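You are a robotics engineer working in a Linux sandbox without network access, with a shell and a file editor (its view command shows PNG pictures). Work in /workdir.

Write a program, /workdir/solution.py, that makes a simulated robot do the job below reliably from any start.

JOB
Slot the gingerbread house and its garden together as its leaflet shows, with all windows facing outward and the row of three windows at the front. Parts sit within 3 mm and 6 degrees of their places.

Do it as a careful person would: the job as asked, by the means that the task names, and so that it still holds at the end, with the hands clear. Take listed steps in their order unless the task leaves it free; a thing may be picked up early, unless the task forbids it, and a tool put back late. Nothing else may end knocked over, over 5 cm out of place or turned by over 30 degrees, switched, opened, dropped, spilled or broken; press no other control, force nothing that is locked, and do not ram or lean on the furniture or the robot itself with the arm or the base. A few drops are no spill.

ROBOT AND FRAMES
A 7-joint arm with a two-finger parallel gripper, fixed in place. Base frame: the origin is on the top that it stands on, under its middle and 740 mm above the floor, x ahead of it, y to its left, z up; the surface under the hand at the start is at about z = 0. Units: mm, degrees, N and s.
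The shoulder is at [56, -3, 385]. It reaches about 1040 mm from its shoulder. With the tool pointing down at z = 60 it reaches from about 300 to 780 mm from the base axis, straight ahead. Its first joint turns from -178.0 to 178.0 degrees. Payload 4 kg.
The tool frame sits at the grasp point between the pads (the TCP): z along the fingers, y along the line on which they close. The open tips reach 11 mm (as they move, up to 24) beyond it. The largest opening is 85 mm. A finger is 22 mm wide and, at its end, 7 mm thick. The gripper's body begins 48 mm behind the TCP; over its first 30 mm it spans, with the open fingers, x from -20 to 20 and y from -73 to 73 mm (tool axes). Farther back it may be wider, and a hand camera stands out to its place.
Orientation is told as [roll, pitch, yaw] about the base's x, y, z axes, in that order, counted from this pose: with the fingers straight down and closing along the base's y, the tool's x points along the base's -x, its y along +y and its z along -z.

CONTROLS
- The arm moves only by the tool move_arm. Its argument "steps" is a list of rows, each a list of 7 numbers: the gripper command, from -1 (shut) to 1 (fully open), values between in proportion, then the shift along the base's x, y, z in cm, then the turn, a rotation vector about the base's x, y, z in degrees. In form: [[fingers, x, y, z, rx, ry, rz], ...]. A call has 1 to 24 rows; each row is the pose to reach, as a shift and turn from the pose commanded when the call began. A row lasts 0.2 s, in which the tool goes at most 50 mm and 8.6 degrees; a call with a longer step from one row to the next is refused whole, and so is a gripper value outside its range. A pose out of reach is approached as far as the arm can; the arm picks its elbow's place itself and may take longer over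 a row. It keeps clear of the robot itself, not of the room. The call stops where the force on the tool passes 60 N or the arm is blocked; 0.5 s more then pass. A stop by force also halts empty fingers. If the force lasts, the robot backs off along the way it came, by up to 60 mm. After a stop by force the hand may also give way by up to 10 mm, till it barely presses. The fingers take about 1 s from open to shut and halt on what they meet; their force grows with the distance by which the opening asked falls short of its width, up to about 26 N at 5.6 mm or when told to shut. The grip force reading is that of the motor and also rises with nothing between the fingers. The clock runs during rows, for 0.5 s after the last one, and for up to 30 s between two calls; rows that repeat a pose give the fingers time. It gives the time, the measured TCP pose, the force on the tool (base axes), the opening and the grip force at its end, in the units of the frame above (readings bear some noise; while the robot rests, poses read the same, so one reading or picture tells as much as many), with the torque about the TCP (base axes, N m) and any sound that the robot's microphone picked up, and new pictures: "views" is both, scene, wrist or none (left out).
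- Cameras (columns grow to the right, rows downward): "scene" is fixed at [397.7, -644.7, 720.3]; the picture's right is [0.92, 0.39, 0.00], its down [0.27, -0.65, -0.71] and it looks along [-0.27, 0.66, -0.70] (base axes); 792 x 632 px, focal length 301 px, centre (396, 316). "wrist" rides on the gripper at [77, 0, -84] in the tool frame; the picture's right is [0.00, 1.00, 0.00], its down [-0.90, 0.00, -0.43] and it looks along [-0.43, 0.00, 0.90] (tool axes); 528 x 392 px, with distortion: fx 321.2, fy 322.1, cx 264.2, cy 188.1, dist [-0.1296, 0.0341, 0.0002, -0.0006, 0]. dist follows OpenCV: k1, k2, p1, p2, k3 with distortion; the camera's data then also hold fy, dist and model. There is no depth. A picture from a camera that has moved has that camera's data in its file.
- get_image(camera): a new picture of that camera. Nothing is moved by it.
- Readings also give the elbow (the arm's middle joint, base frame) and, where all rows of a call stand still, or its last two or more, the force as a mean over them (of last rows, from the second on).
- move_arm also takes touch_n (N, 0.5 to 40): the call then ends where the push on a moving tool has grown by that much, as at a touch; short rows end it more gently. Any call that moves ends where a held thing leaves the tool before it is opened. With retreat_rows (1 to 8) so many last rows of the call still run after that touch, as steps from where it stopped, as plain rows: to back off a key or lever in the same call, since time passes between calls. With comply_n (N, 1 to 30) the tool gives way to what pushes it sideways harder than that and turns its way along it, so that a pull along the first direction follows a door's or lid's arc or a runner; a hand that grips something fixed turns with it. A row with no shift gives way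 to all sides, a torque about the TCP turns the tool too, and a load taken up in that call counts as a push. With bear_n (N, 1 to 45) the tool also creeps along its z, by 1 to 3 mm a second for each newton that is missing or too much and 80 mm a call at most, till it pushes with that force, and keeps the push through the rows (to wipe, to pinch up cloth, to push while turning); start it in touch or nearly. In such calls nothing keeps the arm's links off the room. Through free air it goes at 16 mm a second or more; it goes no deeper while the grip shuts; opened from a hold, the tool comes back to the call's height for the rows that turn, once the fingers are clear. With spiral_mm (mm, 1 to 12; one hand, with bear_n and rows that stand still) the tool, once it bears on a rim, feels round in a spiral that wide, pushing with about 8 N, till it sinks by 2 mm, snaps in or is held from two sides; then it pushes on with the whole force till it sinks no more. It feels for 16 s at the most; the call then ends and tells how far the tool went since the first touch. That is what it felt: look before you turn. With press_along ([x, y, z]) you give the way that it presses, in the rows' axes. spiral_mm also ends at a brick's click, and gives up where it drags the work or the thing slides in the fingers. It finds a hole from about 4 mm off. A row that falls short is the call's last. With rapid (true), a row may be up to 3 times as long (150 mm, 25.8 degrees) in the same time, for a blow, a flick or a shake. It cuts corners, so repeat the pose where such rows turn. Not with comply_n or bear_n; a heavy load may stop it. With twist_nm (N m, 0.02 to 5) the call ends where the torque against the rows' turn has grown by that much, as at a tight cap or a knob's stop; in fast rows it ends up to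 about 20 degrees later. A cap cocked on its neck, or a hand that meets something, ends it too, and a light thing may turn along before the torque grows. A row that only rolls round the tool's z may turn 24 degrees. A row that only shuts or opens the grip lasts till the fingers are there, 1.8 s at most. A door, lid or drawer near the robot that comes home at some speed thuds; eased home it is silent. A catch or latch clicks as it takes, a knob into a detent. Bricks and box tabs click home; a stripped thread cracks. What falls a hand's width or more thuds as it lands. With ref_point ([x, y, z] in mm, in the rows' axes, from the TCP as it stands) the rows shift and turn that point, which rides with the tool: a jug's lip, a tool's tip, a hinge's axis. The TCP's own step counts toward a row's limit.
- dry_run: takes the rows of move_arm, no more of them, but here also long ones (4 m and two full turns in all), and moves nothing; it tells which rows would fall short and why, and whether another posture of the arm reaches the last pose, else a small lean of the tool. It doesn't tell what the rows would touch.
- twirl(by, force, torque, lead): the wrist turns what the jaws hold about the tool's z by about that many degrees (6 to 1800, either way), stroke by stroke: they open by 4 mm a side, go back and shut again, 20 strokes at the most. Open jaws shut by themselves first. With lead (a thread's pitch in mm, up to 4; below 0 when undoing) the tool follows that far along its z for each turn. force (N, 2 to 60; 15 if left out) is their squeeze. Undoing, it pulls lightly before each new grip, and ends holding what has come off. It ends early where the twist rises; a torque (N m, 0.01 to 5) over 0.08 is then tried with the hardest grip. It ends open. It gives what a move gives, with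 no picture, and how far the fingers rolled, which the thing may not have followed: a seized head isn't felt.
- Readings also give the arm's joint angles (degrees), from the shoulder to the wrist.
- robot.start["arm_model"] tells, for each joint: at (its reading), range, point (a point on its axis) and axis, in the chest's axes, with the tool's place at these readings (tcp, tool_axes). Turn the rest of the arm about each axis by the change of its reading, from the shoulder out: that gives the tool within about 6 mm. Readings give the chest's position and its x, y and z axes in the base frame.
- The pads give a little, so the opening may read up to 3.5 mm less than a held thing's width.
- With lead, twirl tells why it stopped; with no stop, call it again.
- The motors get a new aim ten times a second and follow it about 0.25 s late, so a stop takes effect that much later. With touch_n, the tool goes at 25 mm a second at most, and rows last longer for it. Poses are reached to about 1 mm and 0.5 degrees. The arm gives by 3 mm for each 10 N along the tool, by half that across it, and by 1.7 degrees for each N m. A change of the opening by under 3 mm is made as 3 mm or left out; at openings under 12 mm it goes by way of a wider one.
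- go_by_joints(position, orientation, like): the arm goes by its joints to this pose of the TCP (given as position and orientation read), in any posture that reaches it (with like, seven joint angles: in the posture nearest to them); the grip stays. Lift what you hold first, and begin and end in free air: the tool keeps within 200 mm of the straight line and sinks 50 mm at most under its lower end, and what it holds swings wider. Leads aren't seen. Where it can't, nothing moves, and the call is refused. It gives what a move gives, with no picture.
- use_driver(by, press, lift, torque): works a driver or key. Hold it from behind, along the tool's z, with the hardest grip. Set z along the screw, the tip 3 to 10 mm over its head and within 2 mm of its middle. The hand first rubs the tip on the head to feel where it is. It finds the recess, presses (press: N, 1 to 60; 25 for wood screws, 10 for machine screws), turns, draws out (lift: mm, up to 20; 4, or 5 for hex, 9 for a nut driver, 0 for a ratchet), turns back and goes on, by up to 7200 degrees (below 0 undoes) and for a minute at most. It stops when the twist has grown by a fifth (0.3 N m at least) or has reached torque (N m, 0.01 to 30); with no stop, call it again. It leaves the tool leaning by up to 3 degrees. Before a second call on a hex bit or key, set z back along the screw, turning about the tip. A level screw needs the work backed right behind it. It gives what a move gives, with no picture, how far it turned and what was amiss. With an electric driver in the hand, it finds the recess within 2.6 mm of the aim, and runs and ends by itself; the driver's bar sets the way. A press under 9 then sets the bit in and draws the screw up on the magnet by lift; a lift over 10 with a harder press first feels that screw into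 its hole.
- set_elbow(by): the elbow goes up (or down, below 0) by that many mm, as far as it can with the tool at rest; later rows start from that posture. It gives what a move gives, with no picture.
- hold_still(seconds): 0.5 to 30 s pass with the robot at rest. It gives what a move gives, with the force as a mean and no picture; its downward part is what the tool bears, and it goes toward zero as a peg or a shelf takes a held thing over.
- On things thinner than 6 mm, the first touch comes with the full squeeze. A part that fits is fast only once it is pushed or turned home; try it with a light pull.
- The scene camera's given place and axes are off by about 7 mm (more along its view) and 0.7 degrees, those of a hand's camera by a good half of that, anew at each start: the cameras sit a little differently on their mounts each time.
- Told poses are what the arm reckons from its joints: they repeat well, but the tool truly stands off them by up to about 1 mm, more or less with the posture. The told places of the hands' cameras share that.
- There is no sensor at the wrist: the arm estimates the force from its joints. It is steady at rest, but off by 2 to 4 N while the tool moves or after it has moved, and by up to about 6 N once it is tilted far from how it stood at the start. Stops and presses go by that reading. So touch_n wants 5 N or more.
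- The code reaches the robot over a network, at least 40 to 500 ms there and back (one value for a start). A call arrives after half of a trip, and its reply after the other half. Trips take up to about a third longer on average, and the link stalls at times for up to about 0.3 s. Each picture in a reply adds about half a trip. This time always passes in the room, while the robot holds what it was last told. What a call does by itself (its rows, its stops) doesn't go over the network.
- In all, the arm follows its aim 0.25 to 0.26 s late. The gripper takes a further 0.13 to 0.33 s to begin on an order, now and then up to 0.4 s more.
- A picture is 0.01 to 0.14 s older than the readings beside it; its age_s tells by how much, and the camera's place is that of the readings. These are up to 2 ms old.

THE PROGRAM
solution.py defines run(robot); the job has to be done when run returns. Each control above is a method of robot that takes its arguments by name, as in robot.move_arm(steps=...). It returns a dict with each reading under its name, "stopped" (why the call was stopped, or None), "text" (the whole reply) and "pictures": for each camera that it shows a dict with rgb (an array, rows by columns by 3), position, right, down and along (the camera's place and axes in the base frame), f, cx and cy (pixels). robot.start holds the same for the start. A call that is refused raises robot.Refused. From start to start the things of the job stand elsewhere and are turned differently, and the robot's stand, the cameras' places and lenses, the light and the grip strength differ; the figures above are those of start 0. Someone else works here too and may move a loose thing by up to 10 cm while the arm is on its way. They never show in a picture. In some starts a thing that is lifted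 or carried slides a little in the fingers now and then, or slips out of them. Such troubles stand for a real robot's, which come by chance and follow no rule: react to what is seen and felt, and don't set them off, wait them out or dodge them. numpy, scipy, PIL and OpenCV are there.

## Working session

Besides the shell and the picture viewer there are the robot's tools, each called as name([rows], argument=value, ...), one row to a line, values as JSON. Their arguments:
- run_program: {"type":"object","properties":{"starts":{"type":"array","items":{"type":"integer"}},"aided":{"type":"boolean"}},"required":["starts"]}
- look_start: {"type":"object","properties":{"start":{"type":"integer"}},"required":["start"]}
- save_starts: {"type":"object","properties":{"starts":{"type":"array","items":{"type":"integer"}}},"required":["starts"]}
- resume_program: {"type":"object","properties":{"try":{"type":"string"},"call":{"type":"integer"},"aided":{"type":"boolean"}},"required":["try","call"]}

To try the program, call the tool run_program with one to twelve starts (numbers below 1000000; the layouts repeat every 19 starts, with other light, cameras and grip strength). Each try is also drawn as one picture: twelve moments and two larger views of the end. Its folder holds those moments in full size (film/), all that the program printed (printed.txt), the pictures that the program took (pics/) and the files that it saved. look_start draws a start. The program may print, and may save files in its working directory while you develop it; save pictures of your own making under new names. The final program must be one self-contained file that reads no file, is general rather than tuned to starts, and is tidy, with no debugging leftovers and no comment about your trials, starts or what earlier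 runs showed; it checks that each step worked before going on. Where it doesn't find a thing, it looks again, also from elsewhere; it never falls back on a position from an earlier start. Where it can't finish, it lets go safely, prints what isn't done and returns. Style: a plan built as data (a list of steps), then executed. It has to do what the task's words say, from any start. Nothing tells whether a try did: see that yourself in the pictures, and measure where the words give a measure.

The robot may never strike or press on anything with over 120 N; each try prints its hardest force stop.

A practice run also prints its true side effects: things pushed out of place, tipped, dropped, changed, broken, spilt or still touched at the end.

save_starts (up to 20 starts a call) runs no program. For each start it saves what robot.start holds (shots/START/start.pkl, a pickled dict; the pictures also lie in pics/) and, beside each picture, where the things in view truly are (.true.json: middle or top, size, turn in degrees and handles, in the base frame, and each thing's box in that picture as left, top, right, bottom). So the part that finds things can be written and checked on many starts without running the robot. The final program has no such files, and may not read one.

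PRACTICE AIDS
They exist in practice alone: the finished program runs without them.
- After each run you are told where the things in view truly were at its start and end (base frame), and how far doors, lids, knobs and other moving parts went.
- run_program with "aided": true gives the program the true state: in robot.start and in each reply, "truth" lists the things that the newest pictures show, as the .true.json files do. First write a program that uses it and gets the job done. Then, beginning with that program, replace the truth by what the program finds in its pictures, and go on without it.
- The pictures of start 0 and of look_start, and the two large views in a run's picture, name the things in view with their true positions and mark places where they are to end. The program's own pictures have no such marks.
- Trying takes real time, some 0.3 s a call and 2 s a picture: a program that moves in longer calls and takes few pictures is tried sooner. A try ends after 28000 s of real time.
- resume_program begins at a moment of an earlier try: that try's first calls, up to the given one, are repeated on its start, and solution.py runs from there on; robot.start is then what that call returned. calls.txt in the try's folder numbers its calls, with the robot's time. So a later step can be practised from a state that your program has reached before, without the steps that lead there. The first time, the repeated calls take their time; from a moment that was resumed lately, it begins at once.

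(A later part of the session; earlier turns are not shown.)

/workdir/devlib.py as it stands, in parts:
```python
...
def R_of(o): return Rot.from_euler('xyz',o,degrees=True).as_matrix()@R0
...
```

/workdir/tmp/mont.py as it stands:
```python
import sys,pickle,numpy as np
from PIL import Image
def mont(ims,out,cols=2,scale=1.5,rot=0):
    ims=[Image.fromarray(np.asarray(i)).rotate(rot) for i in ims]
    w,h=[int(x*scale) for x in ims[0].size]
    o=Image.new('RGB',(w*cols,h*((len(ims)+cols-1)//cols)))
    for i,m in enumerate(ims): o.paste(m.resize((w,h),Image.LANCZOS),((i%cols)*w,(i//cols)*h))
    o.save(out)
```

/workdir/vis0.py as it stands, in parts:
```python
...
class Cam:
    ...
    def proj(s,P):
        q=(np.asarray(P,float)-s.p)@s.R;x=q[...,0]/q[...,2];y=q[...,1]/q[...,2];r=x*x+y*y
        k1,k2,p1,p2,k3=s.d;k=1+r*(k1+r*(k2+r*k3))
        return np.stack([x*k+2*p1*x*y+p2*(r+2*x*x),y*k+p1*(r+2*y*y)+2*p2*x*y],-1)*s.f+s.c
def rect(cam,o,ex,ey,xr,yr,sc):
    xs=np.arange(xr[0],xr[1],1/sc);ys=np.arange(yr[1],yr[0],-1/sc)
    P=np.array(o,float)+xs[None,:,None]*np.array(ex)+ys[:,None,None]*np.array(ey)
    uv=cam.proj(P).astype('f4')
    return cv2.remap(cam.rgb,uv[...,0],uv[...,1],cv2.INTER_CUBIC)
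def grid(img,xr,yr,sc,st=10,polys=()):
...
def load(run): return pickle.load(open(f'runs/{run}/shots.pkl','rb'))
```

```bash
cd /workdir; ls runs; cat runs/012*/printed.txt | cut -c1-400
```

```text
002_start1
003_start1
004_start1
005_start1
006_start1
007_start1
008_start1
009_start1
010_start20
011_start39
012_start1
at [ 450. -160.  150.] [  0.   0. 139.] -> [449.4, -160.4, 150.1] [-0.2, 0.1, 138.9] [-42.1, 40.3, -28.6, 110.0, 30.6, 37.2, -46.8] [-0.4, 0.7, -0.7] 85.2
0 [(0, np.float64(-0.5)), (0.2, np.float64(0.2)), (0.4, np.float64(0.2)), (0.6, np.float64(0.2)), (0.8, np.float64(0.2)), (1, np.float64(0.2)), (0.8, np.float64(0.2)), (0.6, np.float64(0.2)), (0.4, np.float64(0.2)), (0.2, np.float64(0.2)), (0, np.float64(0.2)), (-1, np.float64(-1.0)), (0, np.float64(0.3)), (3, np.float64(2.4)), (0, np.float64(-0.1)), (-3, np.float64(-3.4)), (0, np.float64(0.4))]
1 [(0, np.float64(0.3)), (0.2, np.float64(0.2)), (0.4, np.float64(0.2)), (0.6, np.float64(0.2)), (0.8, np.float64(0.2)), (1, np.float64(1.3)), (0.8, np.float64(1.1)), (0.6, np.float64(0.3)), (0.4, np.float64(0.5)), (0.2, np.float64(0.4)), (0, np.float64(0.4)), (-1, np.float64(-1.1)), (0, np.float64(0.4)), (3, np.float64(3.0)), (0, np.float64(0.1)), (-3, np.float64(-3.0)), (0, np.float64(-0.1))]
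2 [(0, np.float64(0.6)), (0.2, np.float64(0.5)), (0.4, np.float64(0.6)), (0.6, np.float64(0.6)), (0.8, np.float64(0.6)), (1, np.float64(0.6)), (0.8, np.float64(0.6)), (0.6, np.float64(0.6)), (0.4, np.float64(0.6)), (0.2, np.float64(0.6)), (0, np.float64(0.6)), (-1, np.float64(-0.6)), (0, np.float64(0.5)), (3, np.float64(3.0)), (0, np.float64(0.4)), (-3, np.float64(-2.9)), (0, np.float64(0.6))]
at [ 343.8 -557.2  466.2] [  2.9  55.  121.5] -> [343.3, -557.3, 466.9] [3.1, 55.0, 121.6] [-79.8, 14.4, -19.8, 104.9, 32.8, 7.5, -27.4] [-2.5, 0.0, -3.6] 85.2
at [ 343.8 -557.2  466.2] [  55.    -1.6 -150.9] -> [343.4, -557.4, 466.5] [55.2, -1.8, -150.9] [-96.0, 17.7, -41.2, 104.6, 64.6, 12.6, 34.3] [-1.5, 0.3, -3.4] 8.8
STOP None ['out of reach, approached as far as the arm can: row 14 (row 14: joint 6 at its end (1 is at the shoulder); short by 2.0 mm and 6.0 degrees)']
at [ 342.9 -556.   464.9] [  1.    0.5 121.6] -> [342.9, -556.0, 464.9] [1.0, 0.5, 121.6] [-62.8, 54.1, -1.5, 8.9, 2.4, 116.4, 4.6] [1.1, 2.5, -0.6] 8.8
stack 9
26.8 0.6
26.8 0.9
26.8 0.6
at [ 375.2 -582.6  625.4] [-180.   75.  -66.] -> [375.4, -582.5, 625.8] [179.6, 75.1, -66.8] [-56.6, 21.1, 1.7, 116.2, -9.1, -62.6, 5.9] [-3.3, 0.3, -5.3] 26.8
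26.8 0.5
at [ 375.2 -582.6  625.4] [-180.   50.  -66.] -> [375.4, -583.1, 626.0] [179.6, 50.3, -66.3] [-53.3, 40.8, 8.9, 110.7, -8.2, -100.5, -1.9] [-2.8, -0.2, -4.1] 26.8
26.8 0.4
26.4 0.9
bay 15
38.0 0.7
38.0 1.2
38.0 1.0
at [ 366.8 -559.9  593.6] [-180.   75.  -66.] -> [367.5, -559.6, 593.7] [179.1, 75.2, -67.2] [-45.0, 22.9, 15.5, 123.0, -8.8, -69.6, -0.7] [-2.7, -0.6, -5.2] 38.0
38.0 1.5
at [ 366.8 -559.9  593.6] [180.  50. -66.] -> [366.7, -560.4, 593.7] [179.7, 50.1, -66.4] [-44.3, 44.9, 20.6, 116.1, -14.9, -106.7, -11.1] [-2.4, 0.6, -5.5] 38.0
38.0 1.3
38.0 0.4
roof 21
31.6 2.1
31.6 1.8
31.6 1.9
at [ 358.5 -537.1  561.8] [-180.   75.  -66.] -> [358.8, -537.6, 562.2] [179.6, 75.1, -66.6] [-48.7, 25.3, 9.7, 128.9, -9.7, -78.5, 0.3] [-2.3, -0.1, -6.8] 31.6
31.6 2.4
at [ 358.5 -537.1  561.8] [180.  50. -66.] -> [358.6, -537.1, 562.3] [179.9, 50.2, -66.2] [-47.9, 47.7, 13.9, 120.4, -14.6, -115.3, -8.7] [-3.2, 1.1, -4.8] 31.6
31.6 2.0
31.6 2.5
pillar 27
24.1 1.3
24.1 1.4
24.1 1.5
at [ 366.8 -559.9  593.6] [-180.   75.  -66.] -> [366.9, -560.2, 594.1] [179.0, 75.2, -67.1] [84.1, -29.9, 132.3, 123.8, -7.1, -74.1, 26.8] [-2.6, -0.3, -4.1] 24.1
24.1 1.8
at [ 366.8 -559.9  593.6] [180.  50. -66.] -> [366.8, -559.9, 594.5] [179.8, 50.4, -66.2] [92.6, -50.5, 142.3, 116.8, 14.9, -107.7, 29.8] [-4.2, 0.2, -4.8] 24.1
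24.1 1.6
24.1 1.5
lamp 33
STOP None ['out of reach, approached as far as the arm can: row 6 (row 6: joint 1 at its end (1 is at the shoulder); short by 3.0 mm and 9.0 degrees)']
STOP None ['out of reach, approached as far as the arm can: row 1 (row 1: joint 1 at its end (1 is at the shoulder); short by 14.0 mm and 7.0 degrees)']
STOP None ['out of reach, approached as far as the arm can: row 2 (row 2: joint 1 at its end (1 is at the shoulder); short by 11.0 mm and 8.0 degrees)']
STOP None ['out of reach, approached as far as the arm can: row 1 (row 1: joint 1 at its end (1 is at the shoulder); short by 30.0 mm and 6.0 degrees)']
```

```bash
cd /workdir; python -c "
import sys;sys.path.insert(0,'tmp')
from vis0 import *
from mont import mont
S=load('012_start1')
def crop(s,h=110):
    c=Cam(s['pictures']['scene']);u=c.proj(np.array(s['position'])-R_of(s['orientation'])[:,2]*50).astype(int)
    im=np.pad(c.rgb,((200,200),(200,200),(0,0)));im=(255*(im/255.)**.55).astype('u1');return im[u[1]+200-h:u[1]+200+h,u[0]+200-h:u[0]+200+h]
mont([crop(S[i],130) for i in range(9)],'tmp/m1.png',3,2.1)
def crop2(s,h=110):
    c=Cam(s['pictures']['scene']);u=c.proj(np.array(s['position'])).astype(int)
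    im=np.pad(c.rgb,((200,200),(200,200),(0,0)));im=(255*(im/255.)**.55).astype('u1');return im[u[1]+200-h:u[1]+200+h,u[0]+200-h:u[0]+200+h]
mont([crop2(S[i],h=150) for i in (12,13,18,19,24,25,30,31)],'tmp/m2.png',4,1.6)
"
```

```text
(no output)
```

View /workdir/tmp/m1.png

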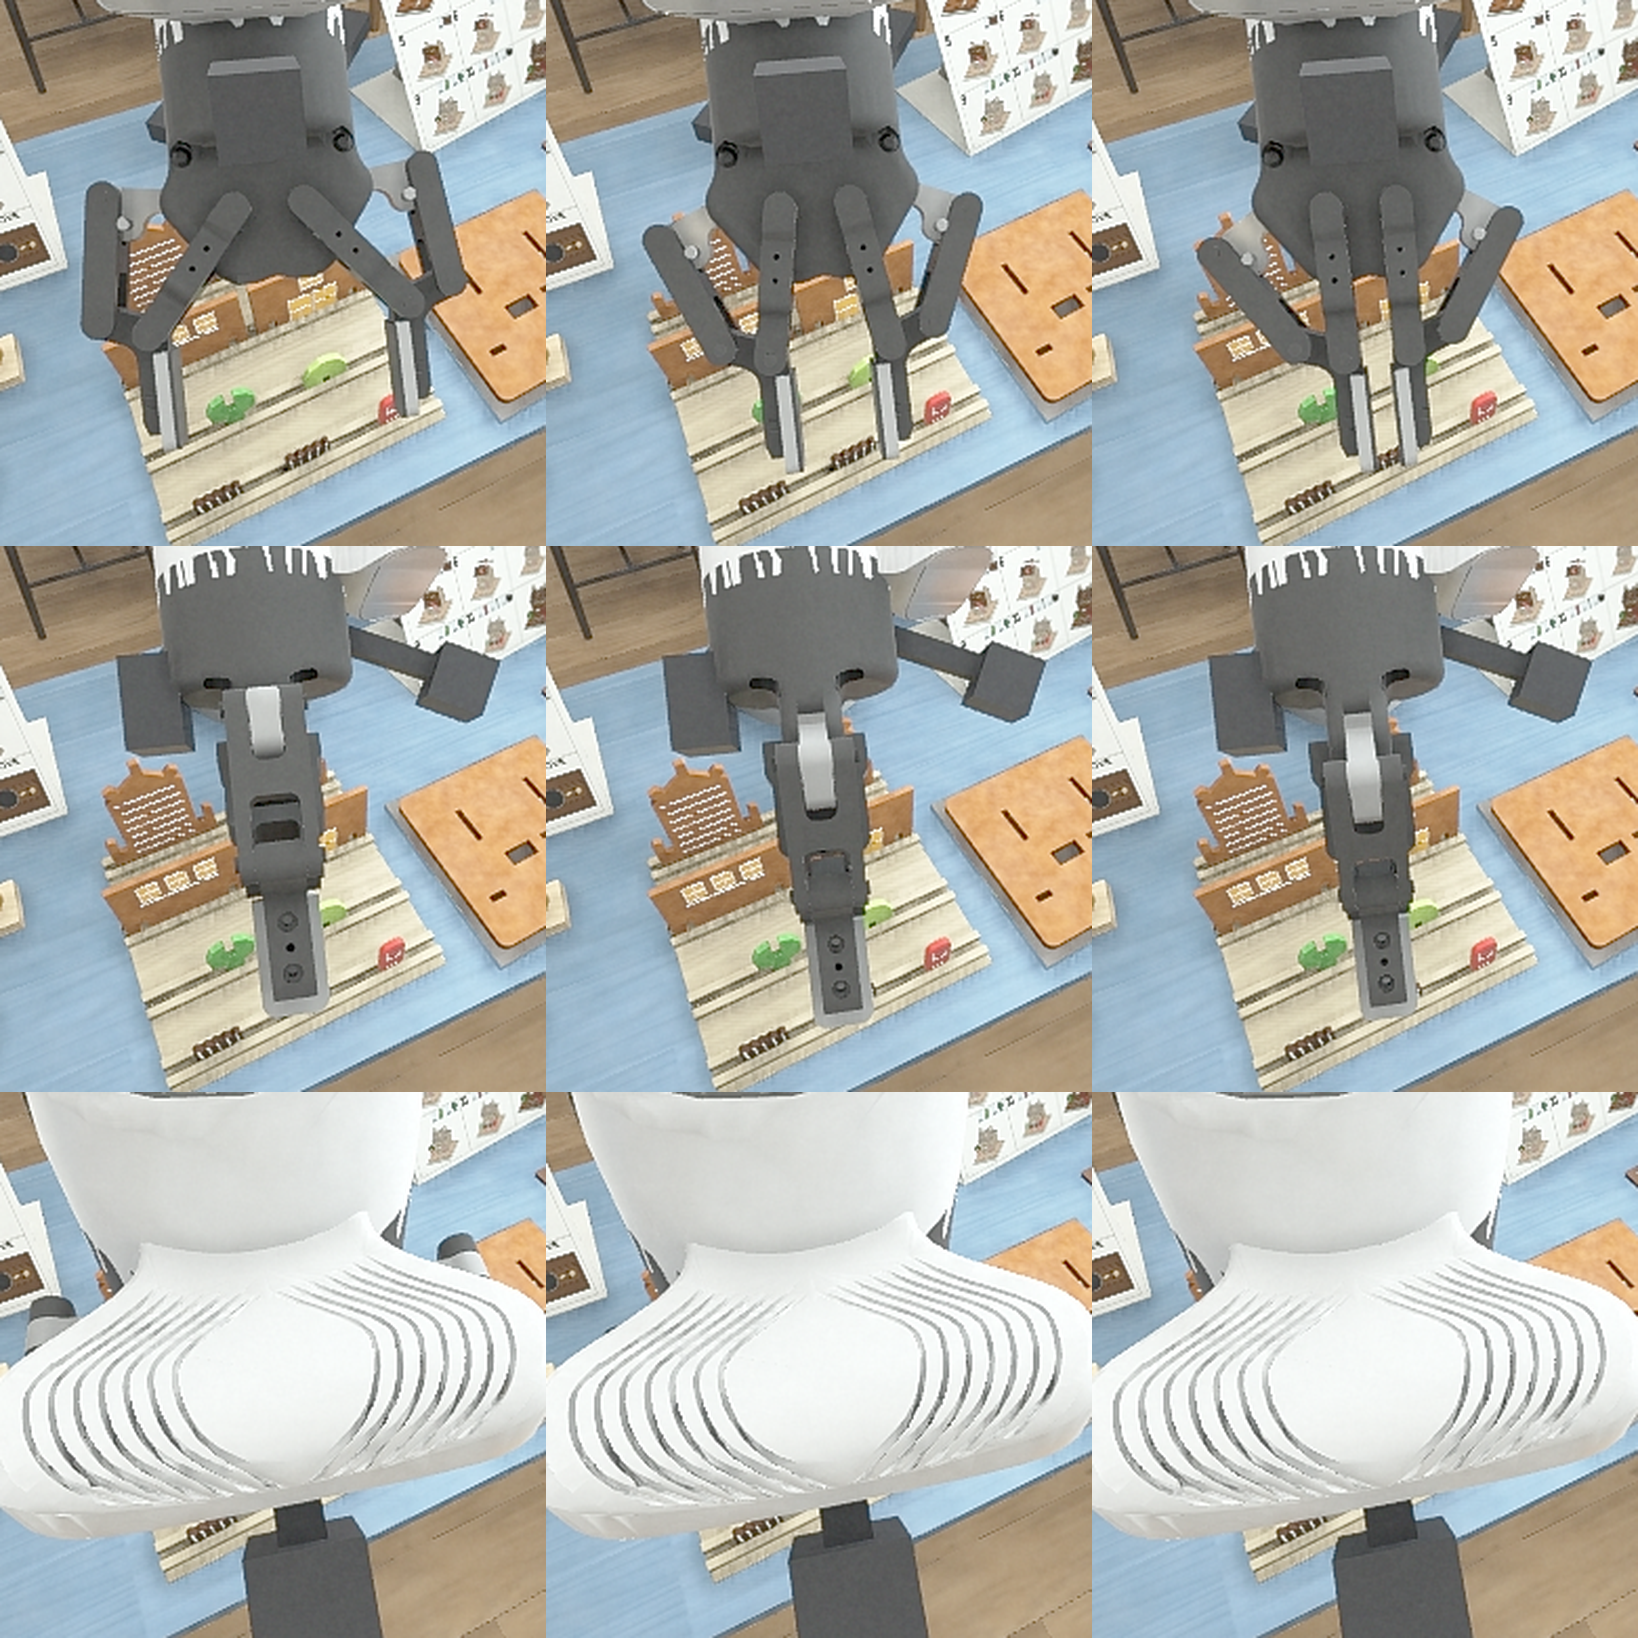

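View /workdir/tmp/m2.png

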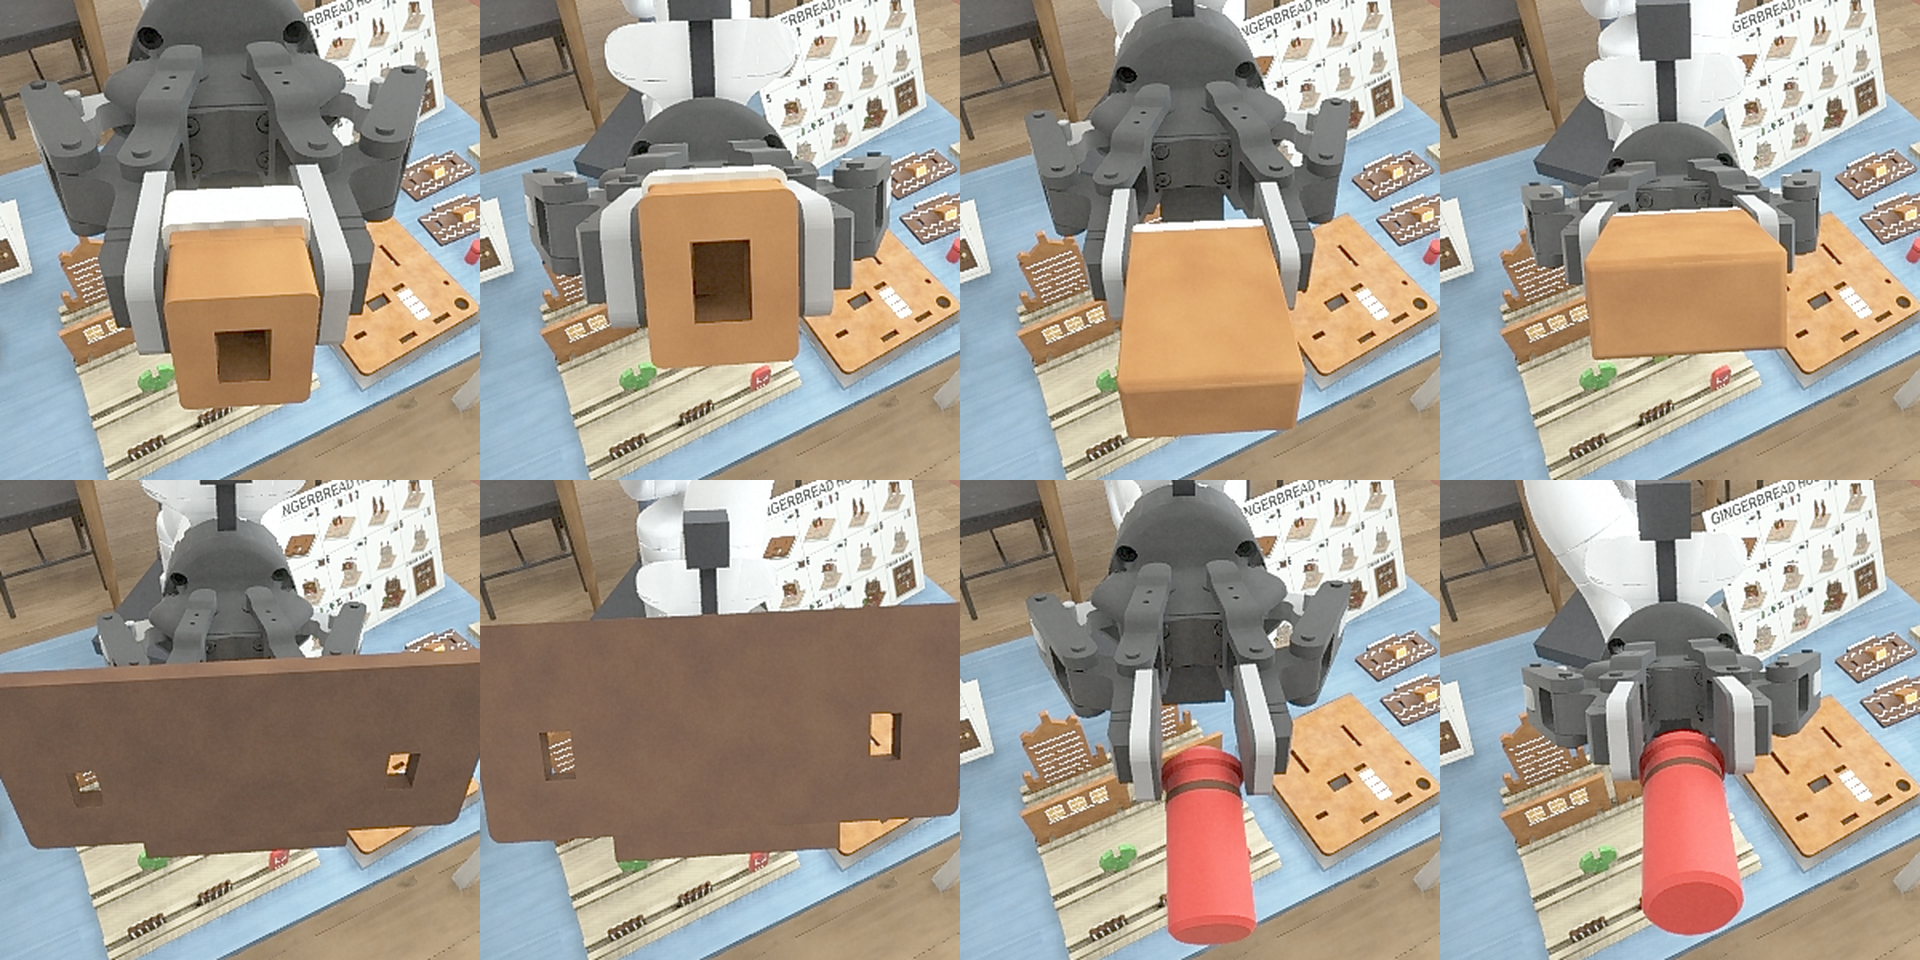

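```bash
cd /workdir; python -c "
import sys;sys.path.insert(0,'tmp')
from vis0 import *
from mont import mont
S=load('012_start1')
out=[]
for i,ax,off in ((0,1,0),(2,1,0),(5,0,0)):
    s=S[i];c=Cam(s['pictures']['scene']);R=R_of(s['orientation']);p=np.array(s['position'])
    o=p+ (R[:,0]*-12 if ax==1 else 0)
    im=rect(c,o,R[:,ax],-R[:,2],(-100,100),(-40,180),3);im=(255*(im/255.)**.55).astype('u1')
    out.append(grid(im,(-100,100),(-40,180),3,20))
mont(out,'tmp/m1.png',3,1)
mont([S[i]['pictures']['wrist']['rgb'] for i in (0,1,2,9,15,21,27,33,34)],'tmp/m2.png',3,1.1,180)
"
```

```text
(no output)
```

View /workdir/tmp/m1.png

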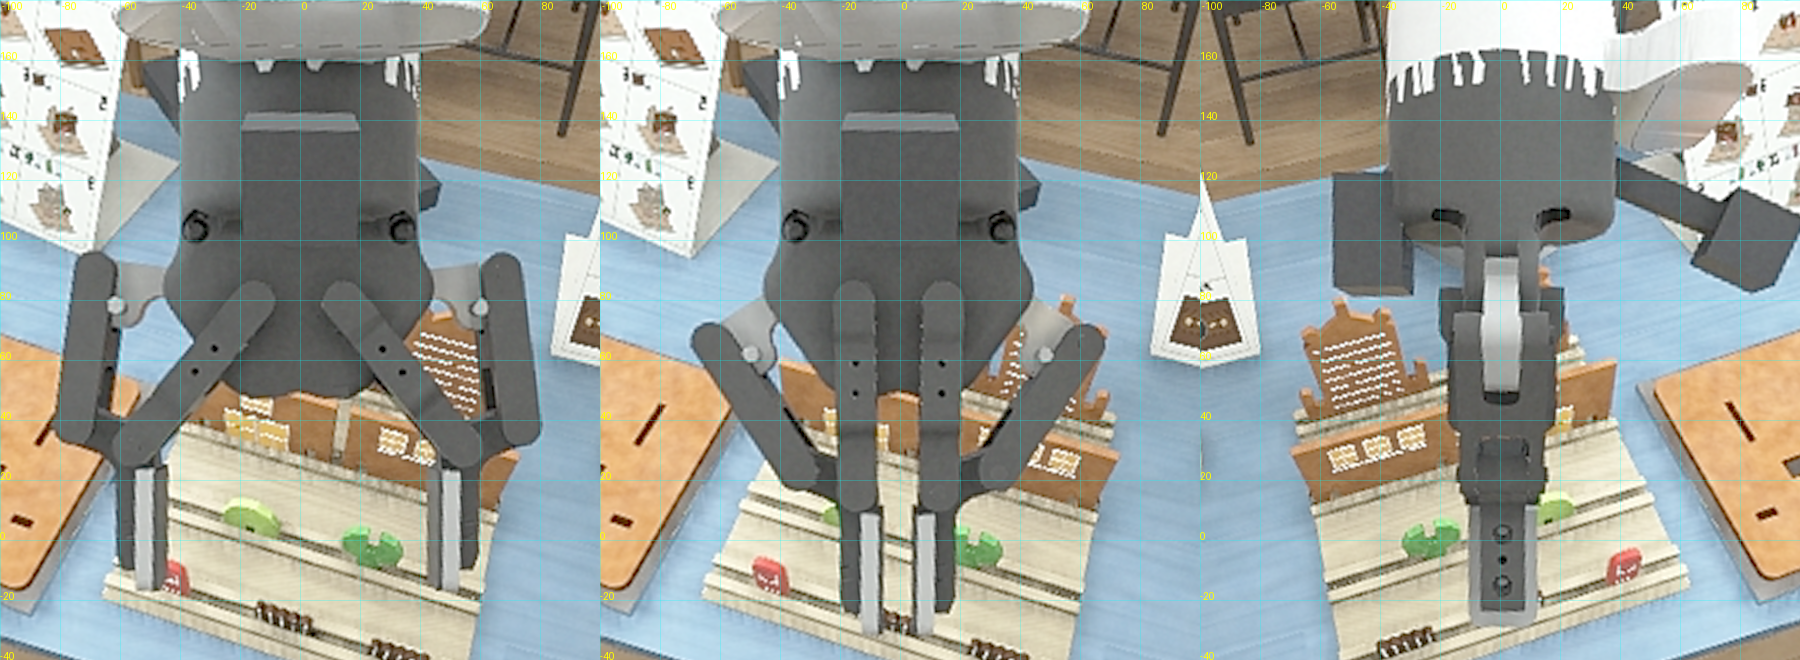

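View /workdir/tmp/m2.png

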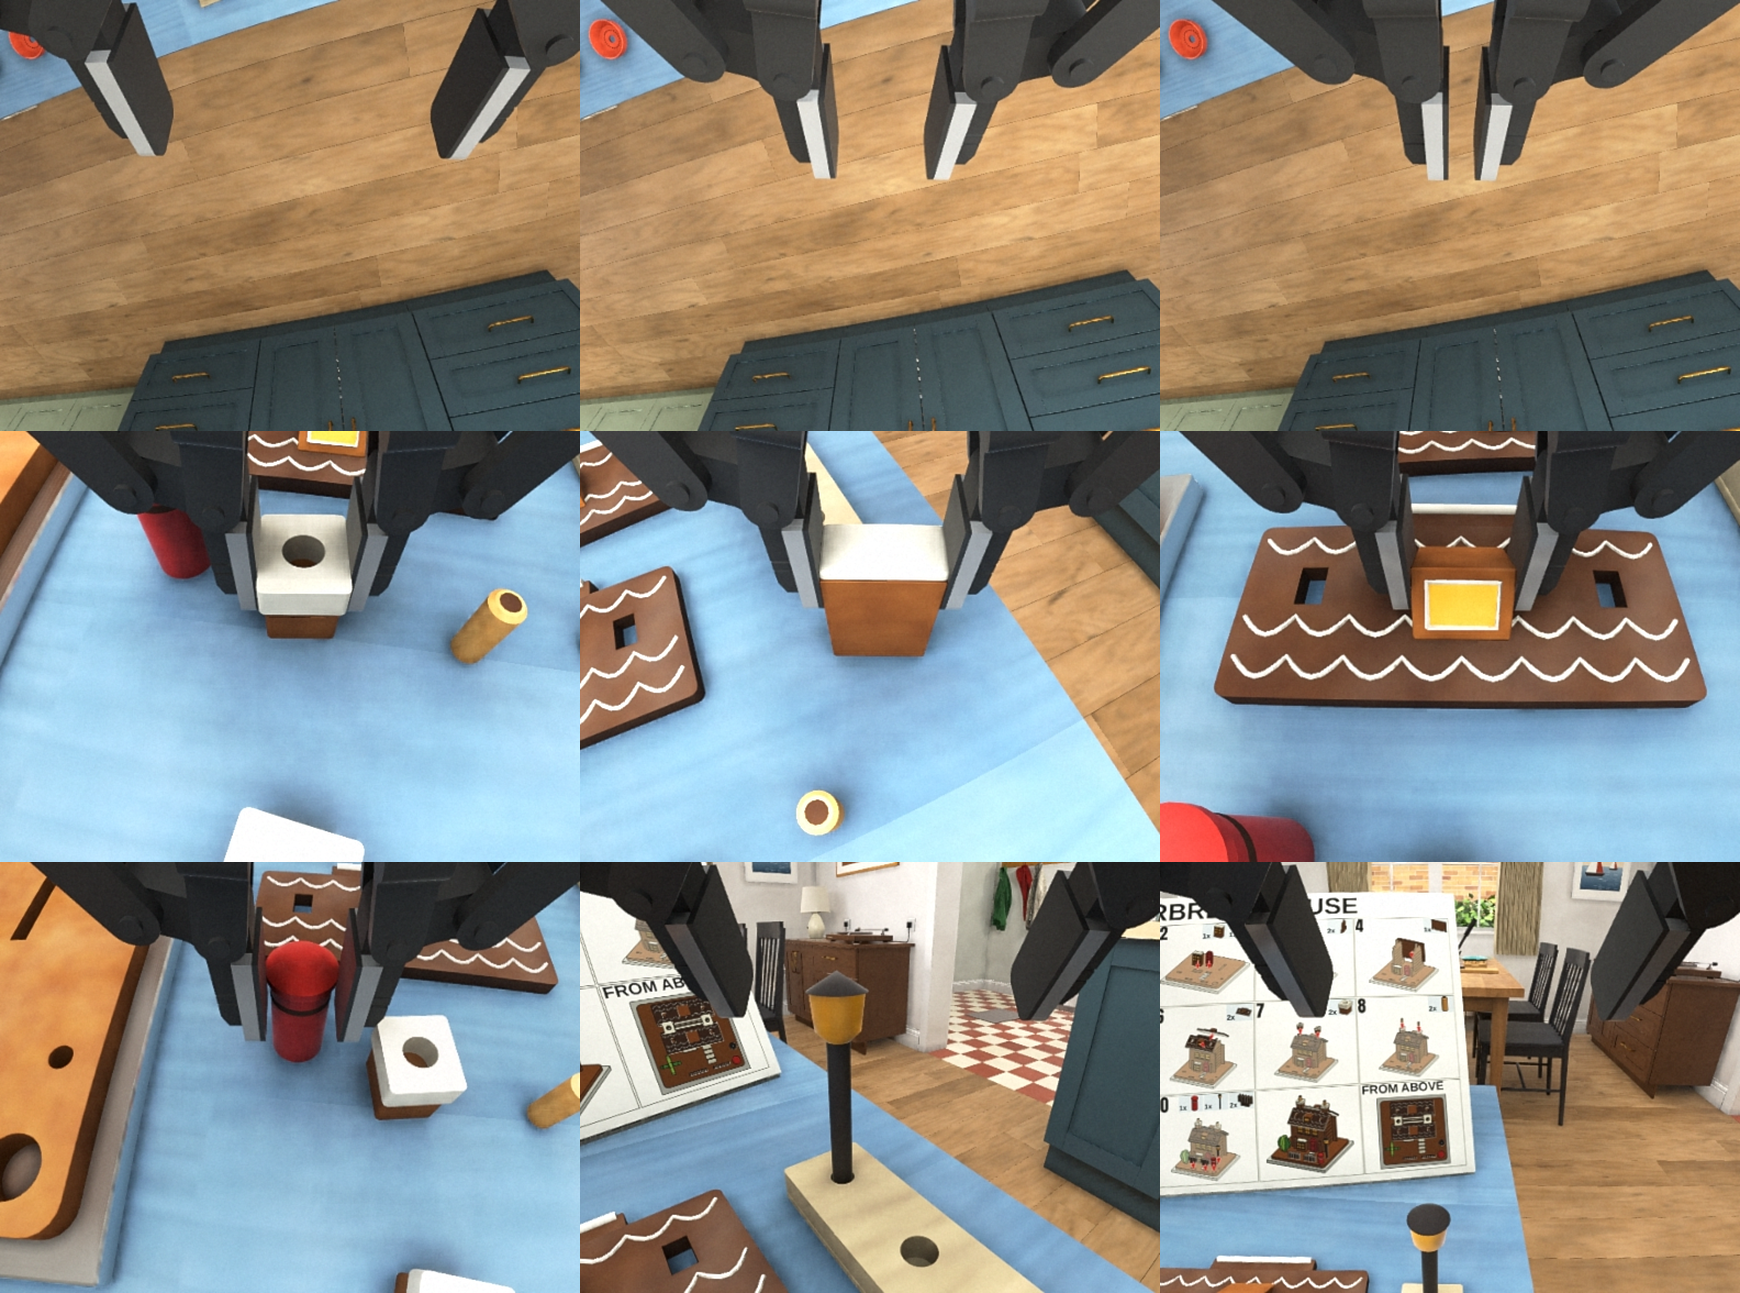

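```bash
cd /workdir
python -c "
import sys;sys.path.insert(0,'tmp')
from vis0 import *
from mont import mont
mont([pickle.load(open(f'shots/{i}/start.pkl','rb'))['pictures']['wrist']['rgb'] for i in range(19)],'tmp/m1.png',5,.72,180)
"
```

```text
(no output)
```

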